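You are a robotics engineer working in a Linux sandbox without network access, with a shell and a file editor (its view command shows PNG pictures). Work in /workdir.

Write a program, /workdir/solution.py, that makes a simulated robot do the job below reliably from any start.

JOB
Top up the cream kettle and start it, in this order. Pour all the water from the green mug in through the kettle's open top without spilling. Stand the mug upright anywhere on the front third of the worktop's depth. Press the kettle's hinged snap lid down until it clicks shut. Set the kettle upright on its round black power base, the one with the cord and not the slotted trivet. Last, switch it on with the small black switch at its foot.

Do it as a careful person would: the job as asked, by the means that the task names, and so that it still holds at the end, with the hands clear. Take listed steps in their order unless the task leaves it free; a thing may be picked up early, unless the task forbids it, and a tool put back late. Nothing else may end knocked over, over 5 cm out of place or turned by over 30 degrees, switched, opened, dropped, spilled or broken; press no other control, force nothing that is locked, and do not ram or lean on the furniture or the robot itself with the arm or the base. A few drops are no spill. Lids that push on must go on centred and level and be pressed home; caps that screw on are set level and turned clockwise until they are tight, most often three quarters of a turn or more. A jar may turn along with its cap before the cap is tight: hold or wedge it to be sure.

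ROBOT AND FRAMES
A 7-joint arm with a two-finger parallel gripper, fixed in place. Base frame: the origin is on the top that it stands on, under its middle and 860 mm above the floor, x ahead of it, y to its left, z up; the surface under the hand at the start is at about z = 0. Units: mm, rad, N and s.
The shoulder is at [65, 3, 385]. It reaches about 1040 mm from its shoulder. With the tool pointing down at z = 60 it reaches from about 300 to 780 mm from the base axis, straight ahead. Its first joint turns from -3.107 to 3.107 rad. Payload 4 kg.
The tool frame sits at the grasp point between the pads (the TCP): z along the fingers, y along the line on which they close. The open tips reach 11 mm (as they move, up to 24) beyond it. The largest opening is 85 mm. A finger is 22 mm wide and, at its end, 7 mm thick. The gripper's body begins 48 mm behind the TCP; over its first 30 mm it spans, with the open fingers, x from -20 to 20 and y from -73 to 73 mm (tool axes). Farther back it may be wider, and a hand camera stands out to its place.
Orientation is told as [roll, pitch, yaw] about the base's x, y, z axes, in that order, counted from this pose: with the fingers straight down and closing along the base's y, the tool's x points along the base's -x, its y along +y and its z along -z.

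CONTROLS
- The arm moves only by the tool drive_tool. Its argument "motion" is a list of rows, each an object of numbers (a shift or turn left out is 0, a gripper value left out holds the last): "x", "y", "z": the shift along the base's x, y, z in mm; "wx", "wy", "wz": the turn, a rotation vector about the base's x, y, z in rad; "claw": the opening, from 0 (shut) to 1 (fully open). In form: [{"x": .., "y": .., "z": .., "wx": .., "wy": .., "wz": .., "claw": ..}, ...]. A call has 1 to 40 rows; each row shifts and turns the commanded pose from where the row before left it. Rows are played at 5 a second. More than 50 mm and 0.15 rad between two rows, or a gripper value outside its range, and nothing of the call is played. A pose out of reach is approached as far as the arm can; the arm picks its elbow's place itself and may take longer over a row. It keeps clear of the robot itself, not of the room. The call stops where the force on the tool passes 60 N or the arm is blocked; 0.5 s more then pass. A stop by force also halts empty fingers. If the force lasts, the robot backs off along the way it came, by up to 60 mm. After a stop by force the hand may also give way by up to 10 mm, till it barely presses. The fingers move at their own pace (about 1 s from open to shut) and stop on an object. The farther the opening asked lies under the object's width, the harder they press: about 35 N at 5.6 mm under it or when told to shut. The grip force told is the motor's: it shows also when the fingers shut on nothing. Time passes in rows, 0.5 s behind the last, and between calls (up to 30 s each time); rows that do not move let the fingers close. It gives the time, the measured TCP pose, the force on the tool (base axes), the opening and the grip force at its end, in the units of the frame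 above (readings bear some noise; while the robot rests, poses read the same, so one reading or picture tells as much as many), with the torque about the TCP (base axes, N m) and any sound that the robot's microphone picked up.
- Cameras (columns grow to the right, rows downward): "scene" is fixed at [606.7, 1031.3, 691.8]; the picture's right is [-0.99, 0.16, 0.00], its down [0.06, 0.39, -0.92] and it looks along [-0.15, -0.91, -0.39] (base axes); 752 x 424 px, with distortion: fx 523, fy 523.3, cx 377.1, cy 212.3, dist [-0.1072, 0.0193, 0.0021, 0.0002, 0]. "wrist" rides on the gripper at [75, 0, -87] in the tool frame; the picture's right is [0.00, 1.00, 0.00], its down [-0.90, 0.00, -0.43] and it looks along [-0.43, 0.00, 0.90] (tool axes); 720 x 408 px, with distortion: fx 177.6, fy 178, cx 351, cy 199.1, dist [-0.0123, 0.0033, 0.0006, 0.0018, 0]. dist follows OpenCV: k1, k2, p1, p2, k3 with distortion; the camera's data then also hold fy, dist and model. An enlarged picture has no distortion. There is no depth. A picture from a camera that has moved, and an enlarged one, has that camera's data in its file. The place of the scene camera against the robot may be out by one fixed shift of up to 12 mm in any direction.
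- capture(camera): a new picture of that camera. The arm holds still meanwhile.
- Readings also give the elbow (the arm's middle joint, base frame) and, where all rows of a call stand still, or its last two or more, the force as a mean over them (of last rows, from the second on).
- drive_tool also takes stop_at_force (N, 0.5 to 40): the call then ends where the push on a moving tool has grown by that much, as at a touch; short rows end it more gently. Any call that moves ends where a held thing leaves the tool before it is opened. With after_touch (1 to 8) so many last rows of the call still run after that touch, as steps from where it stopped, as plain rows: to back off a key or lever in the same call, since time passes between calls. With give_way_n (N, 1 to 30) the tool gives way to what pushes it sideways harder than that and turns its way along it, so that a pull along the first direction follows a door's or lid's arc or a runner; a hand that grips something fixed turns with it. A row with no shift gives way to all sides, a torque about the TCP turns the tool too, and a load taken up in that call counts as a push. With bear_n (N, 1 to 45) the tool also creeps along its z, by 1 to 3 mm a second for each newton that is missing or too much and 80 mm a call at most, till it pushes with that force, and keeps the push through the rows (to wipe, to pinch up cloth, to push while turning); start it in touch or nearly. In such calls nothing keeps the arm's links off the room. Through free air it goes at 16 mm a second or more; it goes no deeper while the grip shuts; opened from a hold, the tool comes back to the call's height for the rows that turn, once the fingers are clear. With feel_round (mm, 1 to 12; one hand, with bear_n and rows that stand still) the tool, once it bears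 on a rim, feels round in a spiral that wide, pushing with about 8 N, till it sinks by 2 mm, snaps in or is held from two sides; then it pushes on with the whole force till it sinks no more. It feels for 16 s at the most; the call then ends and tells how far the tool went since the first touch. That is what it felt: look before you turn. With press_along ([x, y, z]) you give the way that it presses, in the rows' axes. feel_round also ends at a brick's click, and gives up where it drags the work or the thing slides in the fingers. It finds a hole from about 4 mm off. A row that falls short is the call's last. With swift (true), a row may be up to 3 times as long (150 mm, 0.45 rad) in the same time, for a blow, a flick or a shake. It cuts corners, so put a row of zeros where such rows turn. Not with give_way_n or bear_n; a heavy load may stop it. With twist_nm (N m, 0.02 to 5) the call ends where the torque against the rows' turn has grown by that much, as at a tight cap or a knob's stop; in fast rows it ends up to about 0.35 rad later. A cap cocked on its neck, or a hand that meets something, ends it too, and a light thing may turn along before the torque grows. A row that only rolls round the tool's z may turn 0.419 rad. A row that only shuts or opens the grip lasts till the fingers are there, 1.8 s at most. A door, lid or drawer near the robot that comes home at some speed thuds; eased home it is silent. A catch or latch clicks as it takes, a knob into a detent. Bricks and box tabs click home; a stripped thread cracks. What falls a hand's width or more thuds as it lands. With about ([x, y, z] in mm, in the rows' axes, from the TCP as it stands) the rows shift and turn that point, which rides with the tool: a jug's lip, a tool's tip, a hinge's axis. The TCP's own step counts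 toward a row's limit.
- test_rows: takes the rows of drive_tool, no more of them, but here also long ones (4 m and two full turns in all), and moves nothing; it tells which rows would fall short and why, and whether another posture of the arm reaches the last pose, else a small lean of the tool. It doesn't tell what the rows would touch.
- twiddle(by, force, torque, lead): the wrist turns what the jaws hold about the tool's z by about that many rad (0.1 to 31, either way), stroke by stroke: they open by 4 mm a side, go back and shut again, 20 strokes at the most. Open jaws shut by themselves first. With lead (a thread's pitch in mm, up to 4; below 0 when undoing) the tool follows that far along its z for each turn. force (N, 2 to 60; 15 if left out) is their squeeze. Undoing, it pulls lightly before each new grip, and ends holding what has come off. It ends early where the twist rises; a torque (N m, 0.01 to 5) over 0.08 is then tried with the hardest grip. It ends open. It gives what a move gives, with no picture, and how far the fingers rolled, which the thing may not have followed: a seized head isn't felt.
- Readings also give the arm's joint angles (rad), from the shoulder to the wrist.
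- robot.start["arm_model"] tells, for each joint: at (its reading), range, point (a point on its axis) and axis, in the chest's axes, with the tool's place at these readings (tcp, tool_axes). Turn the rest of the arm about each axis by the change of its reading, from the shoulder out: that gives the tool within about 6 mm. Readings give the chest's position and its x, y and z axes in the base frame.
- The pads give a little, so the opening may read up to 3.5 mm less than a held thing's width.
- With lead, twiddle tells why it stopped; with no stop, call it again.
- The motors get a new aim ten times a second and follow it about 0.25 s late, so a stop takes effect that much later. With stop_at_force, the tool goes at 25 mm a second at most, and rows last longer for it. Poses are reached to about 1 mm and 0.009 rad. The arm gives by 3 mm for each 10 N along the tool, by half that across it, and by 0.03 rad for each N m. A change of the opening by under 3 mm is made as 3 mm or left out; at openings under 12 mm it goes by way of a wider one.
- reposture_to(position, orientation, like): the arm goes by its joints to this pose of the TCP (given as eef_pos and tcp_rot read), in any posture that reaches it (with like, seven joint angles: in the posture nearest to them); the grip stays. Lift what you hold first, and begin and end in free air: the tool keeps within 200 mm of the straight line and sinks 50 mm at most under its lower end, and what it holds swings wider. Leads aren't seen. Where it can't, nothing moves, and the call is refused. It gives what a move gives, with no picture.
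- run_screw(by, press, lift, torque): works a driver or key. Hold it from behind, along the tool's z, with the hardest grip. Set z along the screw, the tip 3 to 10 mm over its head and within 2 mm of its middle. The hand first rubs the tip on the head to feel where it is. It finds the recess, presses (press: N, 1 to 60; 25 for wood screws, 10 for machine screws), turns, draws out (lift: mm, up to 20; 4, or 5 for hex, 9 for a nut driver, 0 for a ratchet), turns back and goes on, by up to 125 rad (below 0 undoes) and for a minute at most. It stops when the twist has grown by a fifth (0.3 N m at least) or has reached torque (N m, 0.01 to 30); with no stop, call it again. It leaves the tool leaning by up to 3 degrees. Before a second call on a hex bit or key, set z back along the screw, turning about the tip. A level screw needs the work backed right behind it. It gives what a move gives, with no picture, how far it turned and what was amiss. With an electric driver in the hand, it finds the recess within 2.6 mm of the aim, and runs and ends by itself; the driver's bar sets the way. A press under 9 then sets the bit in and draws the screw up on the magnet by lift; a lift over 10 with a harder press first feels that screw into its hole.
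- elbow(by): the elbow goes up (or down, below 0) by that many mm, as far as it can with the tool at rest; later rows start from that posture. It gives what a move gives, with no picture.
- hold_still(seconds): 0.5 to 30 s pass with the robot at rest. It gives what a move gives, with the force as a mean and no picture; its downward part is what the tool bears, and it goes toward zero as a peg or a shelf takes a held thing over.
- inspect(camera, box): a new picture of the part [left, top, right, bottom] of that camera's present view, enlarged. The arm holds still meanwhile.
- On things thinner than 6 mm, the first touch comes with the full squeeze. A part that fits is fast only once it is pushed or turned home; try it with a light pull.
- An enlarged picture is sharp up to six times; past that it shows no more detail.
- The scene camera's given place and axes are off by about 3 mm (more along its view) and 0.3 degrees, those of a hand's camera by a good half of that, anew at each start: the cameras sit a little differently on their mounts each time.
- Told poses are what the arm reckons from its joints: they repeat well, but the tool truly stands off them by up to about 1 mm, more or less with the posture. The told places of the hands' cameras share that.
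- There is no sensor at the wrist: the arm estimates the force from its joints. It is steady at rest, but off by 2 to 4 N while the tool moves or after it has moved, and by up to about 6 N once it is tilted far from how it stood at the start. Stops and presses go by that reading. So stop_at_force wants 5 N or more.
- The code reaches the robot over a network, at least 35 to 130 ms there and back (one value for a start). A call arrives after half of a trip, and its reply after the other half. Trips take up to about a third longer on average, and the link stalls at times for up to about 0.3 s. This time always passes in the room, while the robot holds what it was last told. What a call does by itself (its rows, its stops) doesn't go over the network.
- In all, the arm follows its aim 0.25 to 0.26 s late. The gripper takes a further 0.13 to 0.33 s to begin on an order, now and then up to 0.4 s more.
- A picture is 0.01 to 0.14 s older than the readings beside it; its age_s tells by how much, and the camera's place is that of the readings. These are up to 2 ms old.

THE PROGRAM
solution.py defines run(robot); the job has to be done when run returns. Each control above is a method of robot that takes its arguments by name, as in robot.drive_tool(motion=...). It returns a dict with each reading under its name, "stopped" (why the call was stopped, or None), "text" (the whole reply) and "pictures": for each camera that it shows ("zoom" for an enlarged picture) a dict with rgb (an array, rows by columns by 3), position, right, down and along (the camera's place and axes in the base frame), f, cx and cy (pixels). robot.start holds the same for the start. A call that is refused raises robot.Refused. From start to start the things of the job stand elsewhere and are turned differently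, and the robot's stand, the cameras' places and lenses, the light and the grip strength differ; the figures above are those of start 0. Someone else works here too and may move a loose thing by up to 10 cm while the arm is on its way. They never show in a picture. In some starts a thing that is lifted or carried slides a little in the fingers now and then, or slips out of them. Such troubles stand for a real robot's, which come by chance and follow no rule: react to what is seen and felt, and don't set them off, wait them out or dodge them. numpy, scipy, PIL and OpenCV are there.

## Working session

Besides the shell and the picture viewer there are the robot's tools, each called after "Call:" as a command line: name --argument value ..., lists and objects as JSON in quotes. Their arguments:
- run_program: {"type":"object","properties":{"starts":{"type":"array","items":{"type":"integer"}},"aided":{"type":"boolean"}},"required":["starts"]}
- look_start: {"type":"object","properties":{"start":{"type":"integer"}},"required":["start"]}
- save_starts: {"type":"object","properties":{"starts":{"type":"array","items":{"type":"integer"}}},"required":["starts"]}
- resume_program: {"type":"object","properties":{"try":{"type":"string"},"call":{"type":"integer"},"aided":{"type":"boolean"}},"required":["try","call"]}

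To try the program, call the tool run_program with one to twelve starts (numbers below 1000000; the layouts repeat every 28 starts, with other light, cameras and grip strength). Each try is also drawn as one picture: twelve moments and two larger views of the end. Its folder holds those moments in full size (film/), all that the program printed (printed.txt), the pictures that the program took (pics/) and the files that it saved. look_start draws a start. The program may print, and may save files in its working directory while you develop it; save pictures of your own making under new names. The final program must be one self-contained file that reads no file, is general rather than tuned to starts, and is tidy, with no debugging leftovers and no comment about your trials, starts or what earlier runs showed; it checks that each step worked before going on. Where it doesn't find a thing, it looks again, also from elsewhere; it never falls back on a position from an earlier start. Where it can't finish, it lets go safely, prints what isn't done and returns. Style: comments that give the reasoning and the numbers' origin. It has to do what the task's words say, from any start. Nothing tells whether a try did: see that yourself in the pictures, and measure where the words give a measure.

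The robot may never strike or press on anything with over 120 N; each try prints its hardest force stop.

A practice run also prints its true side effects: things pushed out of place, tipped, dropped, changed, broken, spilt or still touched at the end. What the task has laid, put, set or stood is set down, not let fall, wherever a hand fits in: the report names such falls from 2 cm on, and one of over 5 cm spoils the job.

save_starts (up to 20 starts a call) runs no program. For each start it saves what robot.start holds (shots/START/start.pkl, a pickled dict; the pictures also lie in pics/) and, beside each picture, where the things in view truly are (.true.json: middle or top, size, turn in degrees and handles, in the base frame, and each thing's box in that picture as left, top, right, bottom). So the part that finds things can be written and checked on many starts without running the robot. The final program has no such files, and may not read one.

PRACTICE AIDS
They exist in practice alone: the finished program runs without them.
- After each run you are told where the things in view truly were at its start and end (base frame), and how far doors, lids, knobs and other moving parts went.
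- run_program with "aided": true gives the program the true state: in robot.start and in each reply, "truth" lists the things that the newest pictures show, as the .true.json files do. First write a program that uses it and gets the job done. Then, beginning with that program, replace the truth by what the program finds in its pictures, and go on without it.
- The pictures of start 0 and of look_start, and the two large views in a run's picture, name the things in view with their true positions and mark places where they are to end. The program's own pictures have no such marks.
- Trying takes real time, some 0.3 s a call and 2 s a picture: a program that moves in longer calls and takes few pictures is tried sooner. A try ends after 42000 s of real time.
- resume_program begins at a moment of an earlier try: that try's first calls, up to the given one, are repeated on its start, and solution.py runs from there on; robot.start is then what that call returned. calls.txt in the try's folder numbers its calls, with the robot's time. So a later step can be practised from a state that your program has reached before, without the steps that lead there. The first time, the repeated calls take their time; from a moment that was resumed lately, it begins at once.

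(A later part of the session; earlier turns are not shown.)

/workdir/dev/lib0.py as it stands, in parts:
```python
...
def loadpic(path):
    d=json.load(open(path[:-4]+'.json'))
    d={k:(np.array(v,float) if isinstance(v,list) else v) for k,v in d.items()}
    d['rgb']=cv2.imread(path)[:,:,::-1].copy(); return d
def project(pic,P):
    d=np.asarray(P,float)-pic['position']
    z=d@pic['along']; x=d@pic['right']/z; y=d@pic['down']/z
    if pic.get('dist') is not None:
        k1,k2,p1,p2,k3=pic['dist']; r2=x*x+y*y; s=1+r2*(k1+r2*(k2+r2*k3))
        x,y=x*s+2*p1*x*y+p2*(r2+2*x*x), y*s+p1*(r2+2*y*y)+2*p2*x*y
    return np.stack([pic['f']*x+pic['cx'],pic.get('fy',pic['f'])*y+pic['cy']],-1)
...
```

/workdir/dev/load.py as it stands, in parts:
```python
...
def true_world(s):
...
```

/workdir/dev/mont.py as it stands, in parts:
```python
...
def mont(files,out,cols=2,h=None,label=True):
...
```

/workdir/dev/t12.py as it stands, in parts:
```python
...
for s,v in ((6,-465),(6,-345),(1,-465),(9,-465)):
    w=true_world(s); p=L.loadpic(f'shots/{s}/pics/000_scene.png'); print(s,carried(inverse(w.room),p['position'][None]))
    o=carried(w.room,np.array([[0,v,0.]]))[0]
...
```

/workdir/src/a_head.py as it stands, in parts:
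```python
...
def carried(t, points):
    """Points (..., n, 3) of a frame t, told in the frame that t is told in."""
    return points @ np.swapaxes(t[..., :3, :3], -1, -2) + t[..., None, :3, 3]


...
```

```bash
cd /workdir; cat src/h_job.py; cat dev/stub.py
```

```text
# ---------------------------------------------------------------- the job

TRIES = 6  # for each step
SLID = (12.0, 10 * DEG)  # a thing that moves more than this in the fingers is gripped anew
MOVED = (10.0, 10 * DEG)  # a thing that is farther than this from its place needs a new plan
# The weaker the fingers' squeeze (N), the more aslant the kettle's 1.7 N m wedge its handle.
SQUEEZES, WEDGES = [18, 22, 34, 42], np.array([34, 28, 15, 8]) * DEG


def differ(a, b, limits):
    return any(np.linalg.norm(gap) > limit for gap, limit in zip(gap_between(a, b), limits))


class Job:
    def __init__(self, robot):
        self.hand, self.world = Hand(robot), World()
        self.arm, self.eyes = self.hand.arm, Eyes(robot, self.hand)
        self.held = None  # the name of what is in the hand
        self.grip = self.hold = None  # the tool's pose in that thing's frame: as taken, and now
        self.wedge = None  # the angle of the kettle's handle between the pads, while it is lifted
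        self.strength = SQUEEZES[0]  # the fingers' squeeze, as felt on the last thing
        self.trail = None  # the path by which the hand came near to a thing

    # ------------------------------------------------------------ looking

    def look(self, *needed):
        """Measures the things named and the hold anew, and notes if another thing has moved."""
        world = self.world
        self.eyes.look()
        if self.held:
            thing = self.eyes.in_hand(self.held, self.in_air())
            if thing is None:
                raise Trouble(f"the {self.held} is not seen in the hand")
            self.hold = inverse(thing) @ self.hand.tool
        for name in ("mug", "kettle", "base"):
            if name == self.held or getattr(world, name) is None and name not in needed:
                continue
            found = self.eyes.find(name, world)
            if found is None and name in needed:
                raise Trouble(f"the {name} is not seen standing anywhere")
            if found is not None and (name in needed or differ(found, getattr(world, name), MOVED)):
                setattr(world, name, found)
        if "kettle" in needed and world.lid > 0:
            world.lid = self.eyes.lid(world)

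    def view(self, points, steep):
        self.go(self.plan(view_ways(points, steep), "look"), FULL_OPENING)

    def survey(self):
        """From above the front third, finds the worktop's corner, the mug and the kettle."""
        world = self.world
        if world.room is None:
            world.room = self.eyes.room(None)
        self.view(carried(world.room, choices([-600, -400, -200, 0], [-DEPTH / 3, 0], [0, 150]).T), 0.6)
        self.eyes.look()
        world.room = self.eyes.room(world.room)
        self.look("mug", "kettle")

    def find_base(self):
        """From above the back of the worktop, then from right above the base."""
        world = self.world
        if world.base is None:
            self.view(carried(world.room, choices([-550, -300, -50], [-700, -400], [0]).T), 0.6)
            self.look("base")
        self.view(ring(190, 0, 12, place_of(world.base)), 3)
        self.look("base")
        world.tall = self.eyes.tall(world)

    # ------------------------------------------------------------ moving

    def plan(self, ways, what, from_here=False):
        plan = best_way(self.arm, self.world, ways, self.hand.q if from_here else None, self.hand.q)
        if plan is None:
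            raise Trouble(f"there is no clear way to {what}")
        return plan

    def go(self, plan, opening):
        self.hand.travel(self.world, plan.posture, plan.paths[0][0])
        if abs(self.hand.width - opening) > 3:
            self.hand.open_to(opening)

    def come_to(self, name, plan, opening):
        """To the start of a plan. Gives its paths, mended for where the thing is now seen."""
        planned = getattr(self.world, name)
        self.go(plan, opening)
        self.look(name)
        seen = getattr(self.world, name)
        if differ(planned, seen, MOVED):
            raise Trouble(f"the {name} has been moved")
        return [seen @ inverse(planned) @ path for path in plan.paths]

    def retreat(self):
        """Back along the trail, from the point of it where the hand is."""
        trail, self.trail = self.trail, None
        if trail is not None:
            shift, turn = (np.linalg.norm(v, axis=-1) for v in gap_between(trail, self.hand.tool))
            self.hand.move(trail[max(np.argmin(shift + 200 * turn) - 1, 0)::-1], 100)

    def in_air(self):
        """The pose of what is held."""
        if self.wedge is not None:
            # What the bar prises open beyond the hand's roll, the kettle tips forward by.
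            wedge = wedge_at(self.hand.width)
            self.hold = about(place_of(self.hold), (wedge - self.wedge) * EY) @ self.hold
            self.wedge = wedge
        return self.hand.tool @ inverse(self.hold)

    def grasp(self, name, paths):
        hand = self.hand
        self.trail = np.concatenate(paths[:2])
        hand.move(paths[0])
        hand.move(paths[1], stop_at_force=12)
        hand.open_to(0)
        if abs(hand.width - GRIP_WIDTH[name]) > 6:
            hand.open_to(OPENING[name])
            raise Trouble(f"the fingers did not close on the {name}")
        self.grip = self.hold = inverse(getattr(self.world, name)) @ hand.tool
        self.held, self.trail, self.strength = name, None, hand.squeeze

    def carry(self, place, yaw, *pace):
        """The held thing to an upright pose."""
        self.in_air()
        self.hand.move(upright(place, yaw) @ self.hold, *pace)

    def check_hold(self):
        if self.hand.width < GRIP_WIDTH[self.held] - 8:
            raise Trouble(f"the {self.held} has slipped out")
        self.look()
        if self.held == "mug" and differ(self.grip, self.hold, SLID):
            raise Trouble("the mug has slid in the fingers")

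    def set_down(self, z):
        """Straight down till what is below takes the weight. At 8 mm a second the stop's lag
        of a quarter second adds 2 mm, which the arm's give turns into some 10 N."""
        thing = self.in_air()
        goal = upright(place_of(thing), yaw_of(thing))
        for height, speed in ((z + 10, 25), (z - 20, 8)):
            if height < thing[2, 3] and not self.hand.glide(
                    at_height(goal, height) @ self.hold, speed, stop_at_force=7):
                return
        raise Trouble(f"the {self.held} met nothing to stand on")

    def let_go(self, z):
        """The kettle's handle may have slid or tipped in the fingers, so they first go back
        to their place on it; else the inner one could hook its bend."""
        name, hand, thing = self.held, self.hand, self.in_air()
        thing = at_height(upright(place_of(thing), yaw_of(thing)), z)
        setattr(self.world, name, thing)
        hand.open_to(min(max(OPENING[name], hand.width + 14), FULL_OPENING))
        if self.wedge is not None:
            hand.glide(thing @ self.grip, 25, 0.3)
            hand.open_to(OPENING[name])
        self.held = self.wedge = None
        self.trail = chain(backed(hand.tool, STAND_OFF), hand.tool, steps=6)[0]
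        hand.move(self.trail[0], stop_at_force=10)
        self.trail = None

    def put_down(self, here):
        name = self.held
        paths = self.plan(down_ways(self.world, name, self.in_air(), self.hold, here),
                          f"put the {name} down", True).paths
        self.hand.move(np.concatenate(paths[:2]))
        self.set_down(0)
        self.let_go(0)

    def shift(self, name, goal, plan):
        paths = self.come_to(name, plan, OPENING[name])
        self.grasp(name, paths)
        if name == "mug":
            self.hand.move(raised(self.hand.tool, HOVER), 40)
            self.check_hold()
            self.hand.move(paths[2], 80)
            self.set_down(0)
        else:
            # With its handle raised a little, the kettle rides on the far edge of its foot
            # and can't be pulled over.
            self.hand.move(raised(np.concatenate([self.hand.tool[None], paths[2]]), 6), 50, 0.3)
            self.hand.move(paths[2][-1], 15)
        self.let_go(0)
        self.look(name)

    def make_ready(self, name, ways_in, limit):
        """Gives a plan for a step; where none is good, first stands the thing elsewhere."""
        world, arm = self.world, self.arm
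        plan = best_way(arm, world, ways_in(world), near=self.hand.q, patience=8)
        if plan and plan.cost < limit:
            return plan
        for rank, goal in enumerate(goals(world, name)):
            if plan and plan.cost < limit + 0.1 * rank:
                return plan
            shift = best_way(arm, world, shift_ways(world, name, goal), near=self.hand.q, patience=3)
            then = world.but(**{name: goal})
            step = shift and best_way(arm, then, ways_in(then), patience=6)
            if step and step.cost < limit + 0.1 * rank:
                self.shift(name, goal, shift)
                return self.plan(ways_in(world), f"take the {name}")
        if plan is None:
            raise Trouble(f"there is no clear way to take the {name}")
        return plan

    def press(self, paths, forces):
        """Presses with growing force till a click comes."""
        hand = self.hand
        self.trail, heard = np.concatenate(paths[:2]), hand.clicks
        hand.move(self.trail, 80)
        for force in forces:
            hand.glide(raised(paths[2], -22), 8, stop_at_force=force)
            hand.move(paths[1], 40)
            if hand.clicks > heard:
                break
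        self.retreat()
        return hand.clicks > heard

    def recover(self):
        """Puts down what is held, draws back, and looks where things are now."""
        self.retreat()
        if self.held and self.hand.width > GRIP_WIDTH[self.held] - 8:
            self.look()
            self.put_down(here=True)
        elif self.held:
            self.held = self.wedge = None
            self.hand.move(raised(backed(self.hand.tool, STAND_OFF), 20), 50)
        self.survey()

    # ------------------------------------------------------------ the steps

    def pour(self):
        world, hand = self.world, self.hand
        if world.lid < LID_OPEN / 2:
            raise Trouble("the lid is not open")
        plan = self.make_ready("mug", lambda w: pour_ways(w, w.mug), 1.9)
        paths = self.come_to("mug", plan, FULL_OPENING)
        self.grasp("mug", paths)
        hand.move(paths[2][0], 40)
        hand.move(paths[2][1:], 120)
        self.check_hold()
        for _ in range(TRIES):
            kettle, hold = world.kettle, self.hold
            over, tilt = self.plan(pour_ways(world, self.in_air(), hold), "pour", True).paths
            hand.move(over, 120, 0.4)
            self.check_hold()
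            if not (differ(kettle, world.kettle, MOVED) or differ(hold, self.hold, (5, 5 * DEG))):
                break
        else:
            raise Trouble("the kettle does not stay in its place")
        # No water comes up to 45 degrees, so there is time for a last look.
        self.trail, wet = tilt, 3 + np.searchsorted(POUR_TILT, 45 * DEG)
        hand.move(tilt[:wet], 100, 20 * DEG)
        self.check_hold()
        if differ(kettle, world.kettle, MOVED):
            raise Trouble("the kettle has been moved")
        hand.move(tilt[wet:], 100, 20 * DEG)
        hand.wait(2.5)
        self.look()
        if tilt_of(self.in_air()) < 102 * DEG:
            raise Trouble("the mug was not tipped far enough to be empty")

    def stand_mug(self):
        self.retreat()
        if self.held:
            self.look()
            self.put_down(here=False)
        self.look("mug")
        if abs(place_of(inverse(self.world.room) @ self.world.mug)[1] + DEPTH / 6) > DEPTH / 6 - MUG_RADIUS:
            for goal in goals(self.world, "mug"):
                plan = best_way(self.arm, self.world, shift_ways(self.world, "mug", goal), patience=3)
                if plan:
                    self.shift("mug", goal, plan)
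                    return self.stand_mug()
            raise Trouble("the mug can't be brought to the front third")

    def shut_lid(self):
        world, hand = self.world, self.hand
        if world.lid > LID_OPEN / 2:
            paths = self.come_to("kettle", self.plan(lid_ways(world), "push the lid over"), 0)
            self.trail = np.concatenate(paths[:2])
            hand.move(self.trail, 80)
            hand.move(paths[2], stop_at_force=10)
            self.trail = None
            hand.move(raised(backed(hand.tool, 40), 20))
            self.look("kettle")
            if world.lid > LID_OPEN / 2:
                raise Trouble("the lid did not fall")
        paths = self.come_to("kettle", self.plan(lid_ways(world), "press the lid"), 0)
        if not self.press(paths, (18, 40)):
            raise Trouble("the lid did not click")
        world.lid = 0

    def seat_kettle(self):
        world, hand = self.world, self.hand
        self.find_base()
        yaw_costs = base_yaw_costs(self.arm, world)
        wedge = np.interp(self.strength, SQUEEZES, WEDGES)
        holds = wedged(WRENCH_GRIPS, wedge)
        plan = self.make_ready("kettle", lambda w: kettle_ways(w, yaw_costs, w.kettle, WRENCH_GRIPS, holds), 2.4)
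        paths = self.come_to("kettle", plan, OPENING["kettle"])
        self.grasp("kettle", paths)
        # The handle comes up first; then the roll lifts the far edge of the foot.
        self.hold, self.wedge = wedged(self.grip, wedge), wedge
        hand.move(np.array([raised(hand.tool, 12), raised(world.kettle, 16) @ self.hold]), 20, 0.3)
        hand.move(paths[2], 80)
        self.check_hold()
        over = self.plan(kettle_ways(world, yaw_costs, self.in_air(), self.grip[None], self.hold[None], True),
                         "reach the base", True).paths[0]
        yaw = yaw_of(over[-1] @ inverse(self.hold))
        hand.move(over, 100, 0.35)
        for z in (BASE_SEAT + 2 * HOVER, BASE_SEAT + HOVER):
            self.check_hold()
            self.carry(place_of(world.base) + z * UP, yaw, 50, 0.2)
        self.set_down(BASE_SEAT)
        self.let_go(BASE_SEAT)
        self.look("kettle")
        if not self.seated():
            raise Trouble("the kettle does not sit on its base")

    def seated(self):
        return np.linalg.norm(place_of(self.world.kettle) - place_of(self.world.base) - BASE_SEAT * UP) < 8

    def switch_on(self):
        paths = self.come_to("kettle", self.plan(switch_ways(self.world), "press the switch"), 0)
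        if not self.press(paths, (12, 25, 40)):
            raise Trouble("the switch did not click")


def run(robot):
    job = Job(robot)
    steps = [("find the things", job.survey), ("pour the water", job.pour), ("stand the mug", job.stand_mug),
             ("shut the lid", job.shut_lid), ("set the kettle on its base", job.seat_kettle),
             ("switch it on", job.switch_on)]
    for done, (what, step) in enumerate(steps):
        for attempt in range(TRIES):
            try:
                if attempt:
                    job.recover()
                step()
                break
            except (Trouble, robot.Refused) as trouble:
                print(f"Trying to {what}: {trouble}.")
        else:
            print("Not done:", "; ".join(what for what, _ in steps[done:]))
            return
    print("Done.")
exec(open('/workdir/dev/tru.py').read())
def packed(p):
    p=dict(p); p['rgb']=cv2.imencode('.png',np.ascontiguousarray(p['rgb']))[1]; return p
class Eyes:
    def __init__(s,robot,hand): s.r=robot; s.h=hand; s.n=0; s.W=true_world(START); s.T={}; s.rec=None; os.makedirs('looks',exist_ok=True)
    def look(s):
        a=s.r.capture(camera='wrist'); b=s.r.capture(camera='scene'); s.T=merged(a,b); s.n+=1
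        s.rec=dict(pics={'wrist':packed(a['pictures']['wrist']),'scene':packed(b['pictures']['scene'])},tool=s.h.tool,q=s.h.q,width=s.h.width,T=s.T,calls=[],call=s.r.n,by=[f.name for f in __import__('traceback').extract_stack()[-5:-1]])
        s.log()
    def log(s,*c):
        if s.rec is None: return
        if c: s.rec['calls'].append(c)
        pickle.dump(s.rec,open(f'look{s.n:02d}.pkl','wb'))
    def room(s,g): s.log('room',g); return s.W.room
    def find(s,name,w):
        p=truth_pose(s.T,name); s.log('find',name,getattr(w,name),w.lid,p)
        if p is None or tilt_of(p)>8*DEG: return None
        return upright(place_of(p),yaw_of(p))
    def in_hand(s,name,g):
        p=truth_pose(s.T,name,g); s.log('in_hand',name,g,p)
        if p is not None:
            d=gap_between(g@pose(50*UP),p@pose(50*UP)); print('   hold',name,'d',d[0].round(),(d[1]/DEG).round(),'tilt',round(tilt_of(p)/DEG),file=s.r.f)
        return p
    def lid(s,w):
        a=s.T['kettle lid']['now']*DEG if 'kettle lid' in s.T else w.lid; s.log('lid',a); return LID_OPEN if a>.7 else LID_AJAR
    def tall(s,w):
        s.log('tall'); return s.W.tall
_run=run
def run(robot):
    R=Spy(robot); t=time.time()
    try: _run(R)
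    finally: print('calls',R.n,'real %.0f cpu %.0f'%(time.time()-t,time.process_time())); R.f.close()
```

```bash
cd /workdir; cat dev/load.py dev/tru.py dev/x_common.py dev/lib0.py dev/t9.py dev/mk.sh dev/mont.py; ls shots | tr '\n' ' '; ls shots/0 shots/0/pics; cat shots/0/pics/*scene.true.json | head -c 3500
```

```text
import sys,glob,pickle,time,json; sys.path.insert(0,'/workdir/dev')
for _f in sorted(glob.glob('/workdir/src/?_*.py')): exec(compile(open(_f).read(),_f,'exec'))
import truth as TR
np.set_printoptions(precision=2,suppress=True,linewidth=170)
def true_pose(t,off):
    y=t['yaw']*DEG; p=np.array(t['centre'])-off*heading(y); p[2]=0; return upright(p,y)
def true_world(s):
    T=TR.things(s); c,U,V=TR.roomT(s); w=World()
    w.room=upright(c+8*U+9*V,np.arctan2(U[1],U[0])); w.mug=true_pose(T['mug'],19); w.kettle=true_pose(T['kettle'],31.33)
    b=np.array(T['kettle base']['top']); b[2]=0; w.base=upright(b,0)
    def tall(p):
        P=carried(inverse(w.room),p)*[1,1,0]
        d=np.minimum(to_line(P,np.array([[-330,-462,0],[-258,-453,0.]]))-47,to_line(P,np.array([[-330,-348,0],[-278,-358,0.]]))-47)
        d=np.minimum(d,np.minimum(to_line(P,np.array([[-410,-482,0],[-330,-462,0.]])),to_line(P,np.array([[-430,-320,0],[-330,-348,0.]])))-30)
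        d=np.minimum(d,to_line(P,np.array([[-500,-450,0],[-505,-335,0.]]))-40)
        return np.minimum(d,300-np.abs(p-place_of(w.base))[...,:2].max(-1))
    w.tall=tall
    return w
def start(s): return pickle.load(open(f'/workdir/shots/{s}/start.pkl','rb'))
def hp(t): # heading and dip of the tool
    z=t[:3,2]; return round(np.arctan2(z[1],z[0])/DEG),round(-np.arcsin(z[2])/DEG)
def why(arm,w,ways,n=600):
    cost,f=ways; i=np.random.default_rng(0).choice(len(cost),min(n,len(cost)),replace=False); legs=f(i)
    for k,leg in enumerate(legs):
        re=arm.in_reach(leg.path)
        h=least_gap(lambda p:w.distance(p,leg.touch),leg.path,hand_balls(leg.opening))>leg.margin
        print(' leg',k,'reach',re.mean(0),'\n    hand',h.mean(0))
        if leg.load:
            parts,held,touch=leg.load
            print('    load',(least_gap(lambda p:w.distance(p,touch),leg.path@np.broadcast_to(held,(len(i),4,4))[:,None],parts)>leg.margin).mean(0))
    print(' all',(spare_room(arm,w,legs)>0).mean())
# ---- truth poses (dev only)
from scipy.optimize import least_squares
def truth_pose(T,name,guess=None):
    t=T.get(name if name!='base' else 'kettle base')
    if t is None: return None
    if name=='base':
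        if 'top' not in t: return None
        return upright(np.array(t['top'])*[1,1,0],0)
    off,zc,hd={'mug':(19,47.5,[72.8,0,56]),'kettle':(31.33,98,[125.3,0,113])}[name]
    y=t['yaw']*DEG; g=upright(np.array(t['centre'])-off*heading(y)-zc*UP,y)
    if t['tilt']==0 and name=='mug': return g
    if guess is not None and t['tilt']>20: g=guess
    A=[[off,0,zc],hd]; B=[t['centre'],t['handles'][0]]
    if name=='kettle':
        for k,a in (('kettle lid',[61.5,0,199]),('kettle switch',[36,-62.4,22])):
            if k in T: A.append(a); B.append(T[k]['pivot'])
    A=np.array(A,float); B=np.array(B,float)
    P=lambda x: pose(x[:3])@about(place_of(g),x[3:]/100)@g
    def res(x):
        p=P(x); r=[(carried(p,A)-B).ravel(),[(tilt_of(p)/DEG-t['tilt'])*(.3 if t['tilt'] else 1)],[wrapped(yaw_of(p)-y)/DEG*(.7 if t['tilt']<60 else 0)]]
        r.append(gap_between(guess if guess is not None else g,p)[1]/DEG*.03)
        return np.concatenate(r)
    return P(least_squares(res,np.full(6,.01)).x)
def merged(*replies):
    T={}
    for r in replies:
        for t in r.get('truth',[]):
            if t['name']=='mug' and t['centre'][2]==628: continue
            if t['name']=='kettle base' and 'top' not in t: T['base body']=t; continue
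            T[t['name']]=t
    return T

# ======== dev only
import os,re,sys,pickle,time,json
sys.path.insert(0,'/workdir/dev'); import truth as TR
np.set_printoptions(precision=2,suppress=True,linewidth=170)
START=int(re.search(r'start(\d+)',os.getcwd()).group(1))
def true_pose(t,off):
    y=t['yaw']*DEG; p=np.array(t['centre'])-off*heading(y); p[2]=0; return upright(p,y)
def true_world(s):
    T=TR.things(s); c,U,V=TR.roomT(s); w=World()
    w.room=upright(c+8*U+9*V,np.arctan2(U[1],U[0])); w.mug=true_pose(T['mug'],19); w.kettle=true_pose(T['kettle'],31.33)
    b=np.array(T['kettle base']['top']); b[2]=0; w.base=upright(b,0)
    def tall(p):
        P=carried(inverse(w.room),p)*[1,1,0]
        d=np.minimum(to_line(P,np.array([[-330,-462,0],[-258,-453,0.]]))-47,to_line(P,np.array([[-330,-348,0],[-278,-358,0.]]))-47)
        d=np.minimum(d,np.minimum(to_line(P,np.array([[-410,-482,0],[-330,-462,0.]])),to_line(P,np.array([[-430,-320,0],[-330,-348,0.]])))-30)
        d=np.minimum(d,to_line(P,np.array([[-500,-450,0],[-505,-335,0.]]))-40)
        return np.minimum(d,300-np.abs(p-place_of(w.base))[...,:2].max(-1))
    w.tall=tall
    return w
def hp(t):
    z=t[:3,2]; return round(np.arctan2(z[1],z[0])/DEG),round(-np.arcsin(z[2])/DEG)
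class Spy:
    """robot wrapper that keeps the truth and logs"""
    def __init__(s,r,verbose=True):
        s.r=r; s.start=dict(r.start); s.Refused=r.Refused; s.T={}; s.n=0; s.v=verbose; s.last={}; s.f=open('spy.txt','w')
        if 'arm_model' not in s.start:
            st=pickle.load(open(f'/workdir/shots/{START%28}/start.pkl','rb')); s.start['arm_model']=st['arm_model']
        s.upd(r.start)
    def upd(s,r):
        ch=[]
        for t in r.get('truth',[]):
            if t['name']=='mug' and t['centre'][2]==628: continue
            if t['name'] not in ('mug','kettle','kettle lid','kettle switch','kettle base') or t['name']=='kettle base' and 'top' not in t: continue
            v=[t.get(k) for k in ('centre','top','yaw','tilt','now') if k in t]
            if t['name'] in('kettle lid','kettle switch'): v=round(t['now'])
            if s.last.get(t['name'],v)!=v: ch.append((t['name'].replace('kettle ',''),v))
            s.last[t['name']]=v; s.T[t['name']]=t
        return ch
    def __getattr__(s,name):
        f=getattr(s.r,name)
        def g(**k):
            r=f(**k); s.n+=1; ch=s.upd(r)
            if s.v and ('eef_pos' in r and (name!='reposture_to' or r['stopped']) or ch):
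                print(' ',s.n,sys._getframe(3).f_code.co_name[:9],name[:5],*([r['time_s'],np.round(r['eef_pos']).astype(int),'F',np.round(r['wrist_force']).astype(int),'w',r['grip_width'],round(r['finger_force']),(r['stopped'] or '')[:60],r.get('heard','')] if 'eef_pos' in r else []),str(ch).replace('.0,',',').replace('.0]',']').replace("'",'') if ch else '',flush=True,file=s.f)
            return r
        return g
import numpy as np, cv2, json, pickle
from scipy.spatial.transform import Rotation as Rot
def loadpic(path):
    d=json.load(open(path[:-4]+'.json'))
    d={k:(np.array(v,float) if isinstance(v,list) else v) for k,v in d.items()}
    d['rgb']=cv2.imread(path)[:,:,::-1].copy(); return d
def project(pic,P):
    d=np.asarray(P,float)-pic['position']
    z=d@pic['along']; x=d@pic['right']/z; y=d@pic['down']/z
    if pic.get('dist') is not None:
        k1,k2,p1,p2,k3=pic['dist']; r2=x*x+y*y; s=1+r2*(k1+r2*(k2+r2*k3))
        x,y=x*s+2*p1*x*y+p2*(r2+2*x*x), y*s+p1*(r2+2*y*y)+2*p2*x*y
    return np.stack([pic['f']*x+pic['cx'],pic.get('fy',pic['f'])*y+pic['cy']],-1)
def ray(pic,uv):
    uv=np.asarray(uv,float); xd=(uv[...,0]-pic['cx'])/pic['f']; yd=(uv[...,1]-pic['cy'])/pic.get('fy',pic['f'])
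    x,y=xd.copy(),yd.copy()
    if pic.get('dist') is not None:
        k1,k2,p1,p2,k3=pic['dist']
        for _ in range(12):
            r2=x*x+y*y; s=1+r2*(k1+r2*(k2+r2*k3))
            x,y=(xd-2*p1*x*y-p2*(r2+2*x*x))/s,(yd-p1*(r2+2*y*y)-2*p2*x*y)/s
    return x[...,None]*pic['right']+y[...,None]*pic['down']+pic['along']
def onplane(pic,uv,n,p0):
    r=ray(pic,uv); n=np.array(n,float); t=((np.array(p0)-pic['position'])@n)/(r@n)
    return pic['position']+t[...,None]*r
def rectify(pic,o,a,b,ra,rb,s=3):
    """picture of plane o+a*u+b*v; u right, v up"""
    U,V=np.meshgrid(np.arange(ra[0],ra[1],1/s),np.arange(rb[1],rb[0],-1/s))
    P=np.array(o)+U[...,None]*np.array(a)+V[...,None]*np.array(b)
    uv=project(pic,P).astype(np.float32)
    im=cv2.remap(np.ascontiguousarray(pic['rgb'][:,:,::-1]),uv[...,0],uv[...,1],cv2.INTER_CUBIC)
    im=(255*(im/255.)**.6).astype(np.uint8)
    return im
def grid(im,ra,rb,s=3,step=20):
    im=im.copy(); ov=im.copy()
    for u in range(int(np.ceil(ra[0]/step))*step,int(ra[1]),step):
        x=int(round((u-ra[0])*s)); cv2.line(ov,(x,0),(x,im.shape[0]),(0,255,255),1); cv2.putText(im,str(u),(x+1,10),0,.35,(0,0,255),1)
    for v in range(int(np.ceil(rb[0]/step))*step,int(rb[1]),step):
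        y=int(round((rb[1]-v)*s)); cv2.line(ov,(0,y),(im.shape[1],y),(0,255,255),1); cv2.putText(im,str(v),(0,y-1),0,.35,(0,0,255),1)
    return cv2.addWeighted(im,.75,ov,.25,0)
exec(open('/workdir/dev/load.py').read())
jit=int(sys.argv[1])
def jiggle(w,name,rng):
    for k in range(100):
        a=rng.uniform(0,7); t=upright(place_of(getattr(w,name))+rng.uniform(40,100)*heading(a),yaw_of(getattr(w,name))+rng.uniform(-.4,.4))
        parts=MUG_BALLS if name=='mug' else KETTLE_BALLS
        if least_gap(lambda p:w.distance(p,(name,'top')),t,parts)>15 and (inverse(w.room)@t)[1,3]<-45: setattr(w,name,t); return
def stage(arm,w,name,ways,limit):
    p=best_way(arm,w,ways(w),patience=8)
    if p and p.cost<limit: return '-',p
    for k,g in enumerate(goals(w,name)):
        sh=best_way(arm,w,shift_ways(w,name,g),patience=3)
        if not sh: continue
        w2=w.but(**{name:g}); p2=best_way(arm,w2,ways(w2),patience=6)
        if p2 and p2.cost<limit+k*.1:
            d=gap_between(getattr(w,name),g); setattr(w,name,g); return 'shift#%d %.0fmm %.0fdeg c%.1f'%(k,np.linalg.norm(d[0]),d[1][2]/DEG,sh.cost),p2
    return 'NOSHIFT',p
def end(arm,p):
    q=p.posture
    for t in np.concatenate(p.paths): q=arm.solve(q,t,4)[0]
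    return q
WED=float(__import__('os').environ.get('WED',15))*DEG; holds=wedged(WRENCH_GRIPS,WED); ONLY=__import__('os').environ.get('ONLY','')
for s in map(int,sys.argv[2:]):
    arm=Arm(start(s)); w=true_world(s); t=time.time(); o=[s]
    if jit: rng=np.random.default_rng(s+100*jit); jiggle(w,'mug',rng); jiggle(w,'kettle',rng)
    if ONLY=='k':
        sp,c=front_spots(w,w.kettle,380); c=c+np.abs(np.linalg.norm(sp,axis=1)-320)/1000+10*(np.linalg.norm(sp,axis=1)<260); w.mug=upright(sp[np.argmin(c)],yaw_of(w.room)-1.5)
    else:
      how,p=stage(arm,w,'mug',lambda w:pour_ways(w,w.mug),1.9); o+=['MUG',how]
      if p:
        g=inverse(w.mug)@p.paths[1][-1]; o+=['%.2f'%p.cost,hp(g),'x%d'%round((p.paths[-1][2]@inverse(g))[2,3]-223)]
        q=p.posture
        for T in np.concatenate(p.paths[:4]): q=arm.solve(q,T,4)[0]
        d=best_way(arm,w,down_ways(w,'mug',p.paths[3][-1]@inverse(g),g,False),posture=q); o+=['down',d and '%.2f'%d.cost]
        if d: w.mug=d.paths[-1][0]@inverse(g)
      else: o+=['NONE']
      o+=['%.0fs'%(time.time()-t)]; t=time.time()
      p=best_way(arm,w,lid_ways(w)); o+=['| lid',p and '%.2f'%p.cost]; w.lid=LID_AJAR
      p=best_way(arm,w,lid_ways(w)); o+=[p and '%.2f'%p.cost]
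    w.lid=0
    if ONLY=='m': print(*o,flush=True); continue
    yc=base_yaw_costs(arm,w); o+=['| yaws',int(np.isfinite(yc).sum())]
    how,p=stage(arm,w,'kettle',lambda w:kettle_ways(w,yc,w.kettle,WRENCH_GRIPS,holds),2.4); o+=['KET',how]
    if p:
        g=inverse(w.kettle)@p.paths[1][-1]; w.kettle=p.paths[-1][0]@inverse(g); o+=['%.2f'%p.cost,hp(g),'yaw',round(wrapped(yaw_of(w.kettle)-yaw_of(w.room))/DEG)]
        p=best_way(arm,w,switch_ways(w)); o+=['| sw',p and '%.2f'%p.cost]
    else: o+=['NONE']
    print(*o,'%.0fs'%(time.time()-t),flush=True)
#!/bin/bash
cd /workdir; for f in src/?_*.py dev/x_common.py dev/$1; do cat $f; echo; echo; done > solution.py
import sys,cv2,numpy as np
def mont(files,out,cols=2,h=None,label=True):
    ims=[cv2.imread(f) if isinstance(f,str) else f for f in files]
    if h: ims=[cv2.resize(i,(int(i.shape[1]*h/i.shape[0]),h),interpolation=cv2.INTER_AREA if i.shape[0]>h else cv2.INTER_CUBIC) for i in ims]
    H=max(i.shape[0] for i in ims); W=max(i.shape[1] for i in ims)
    rows=(len(ims)+cols-1)//cols
    M=np.zeros((rows*H,cols*W,3),np.uint8)
    for k,i in enumerate(ims):
        if label and isinstance(files[k],str): cv2.putText(i,files[k].split('/')[-1][:-4],(4,14),0,.5,(0,255,255),1)
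        M[k//cols*H:k//cols*H+i.shape[0],k%cols*W:k%cols*W+i.shape[1]]=i
    cv2.imwrite(out,M)
if __name__=='__main__':
    mont(sys.argv[4:],sys.argv[1],int(sys.argv[2]),int(sys.argv[3]) or None)
0 1 10 102 105 11 119 12 122 123 13 14 140 141 143 144 145 146 148 149 15 152 154 155 156 157 159 16 160 162 163 164 165 166 17 18 19 2 20 21 22 23 24 25 26 27 3 30 35 38 39 4 41 46 49 5 58 6 63 66 67 69 7 74 77 8 86 9 91 94 97 shots/0:
pics
start.pkl

shots/0/pics:
000_scene.json
000_scene.png
000_scene.true.json
000_wrist.json
000_wrist.png
000_wrist.true.json
{"time_s": 0.0, "things": [{"name": "mug", "centre": [357.0, 17.0, 48.0], "size": [116.0, 78.0, 95.0], "yaw": 138.0, "tilt": 0, "foot_top_z": [0.0, 95.0], "handles": [[317.0, 53.0, 56.0]], "box": [390, 261, 437, 312]}, {"name": "kettle", "centre": [621.0, -1.0, 98.0], "size": [219.0, 156.0, 196.0], "yaw": 155.0, "tilt": 0, "foot_top_z": [0.0, 196.0], "handles": [[536.0, 39.0, 113.0]], "box": [247, 223, 342, 330]}, {"name": "worktop", "top": [114.0, -32.0, 0.0], "size": [1551.0, 250.0], "yaw": 180.0, "box": [167, 182, 765, 364]}, {"name": "kettle lid", "centre": [601.0, 8.0, 256.0], "handles": [[582.0, 17.0, 276.0]], "moves": "turns", "axis": [-0.43, -0.9, 0.0], "pivot": [593.0, 12.0, 199.0], "now": 81.9, "shut_open": [0.0, 82.0], "box": [287, 184, 314, 241]}, {"name": "kettle base", "top": [767.0, -496.0, 17.0], "size": [20.0, 20.0], "yaw": 180.0}, {"name": "kettle switch", "centre": [640.0, 97.0, 22.0], "handles": [[640.0, 102.0, 26.0]], "moves": "turns", "axis": [-1.0, -0.08, 0.0], "pivot": [643.0, 58.0, 22.0], "now": -0.0, "shut_open": [0.0, 14.0], "box": [284, 320, 297, 335]}]}
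```

View /workdir/start0/pics/000_scene.png

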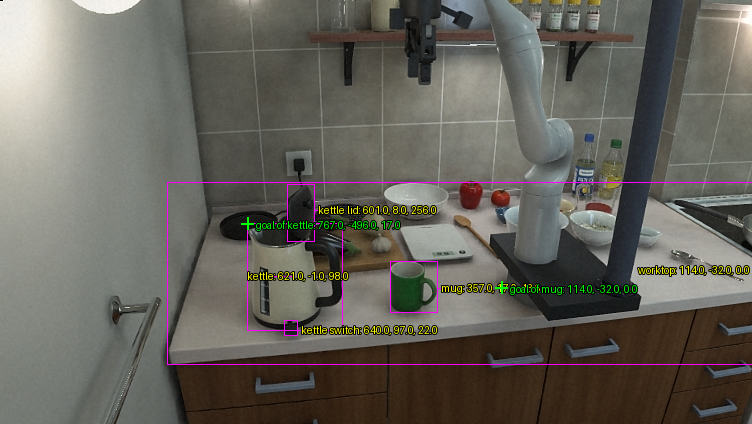

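```bash
cd /workdir; export OMP_NUM_THREADS=1 OPENBLAS_NUM_THREADS=1; cat dev/truth.py; cat > dev/v1.py <<'E'
exec(open('/workdir/dev/load.py').read())
from lib0 import loadpic,project
import mont
ims=[]
for s in map(int,sys.argv[1:]):
    w=true_world(s); p=loadpic(f'shots/{s}/pics/000_scene.png')
    c=project(p,carried(w.room,np.array([[-280,-650,70.]]))[0]); x,y=c.astype(int)
    im=cv2.copyMakeBorder(p['rgb'][:,:,::-1],200,200,200,200,0)[y+200-70:y+200+70,x+200-100:x+200+100]
    im=cv2.resize((255*(im/255.)**.7).astype(np.uint8),None,fx=3,fy=3,interpolation=cv2.INTER_CUBIC); cv2.putText(im,str(s),(5,20),0,.7,(0,255,255),2); ims.append(im)
mont.mont(ims,'/tmp/a.png',3)
E
python dev/v1.py 13 41 69 97 2 30 58 86 6
```

```text
import json,numpy as np
def things(s):
    T={}
    for c in ('wrist','scene'):
        for t in json.load(open(f'/workdir/shots/{s%28}/pics/000_{c}.true.json'))['things']:
            if t['name']=='mug' and t['centre'][2]>560: continue
            T[t['name']]=t
    return T
def room(s):
    """yaw, u of the worktop's end, v of its front edge"""
    s%=28; yaw={7:45,10:45,21:-45}.get(s,0); T=things(s)
    if 'worktop' in T: return 0.,T['worktop']['top'][0]+775.5,93.
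    if s==18: return 0.,889.5,93.
    a=np.radians(yaw); b=T['kettle base']['top']; return a,round((b[0]*np.cos(a)+b[1]*np.sin(a)-667)/50)*50+789.5,93.
def roomT(s):
    a,u,v=room(s); U=np.array([np.cos(a),np.sin(a),0]); V=np.array([-np.sin(a),np.cos(a),0]); return u*U+v*V,U,V
```

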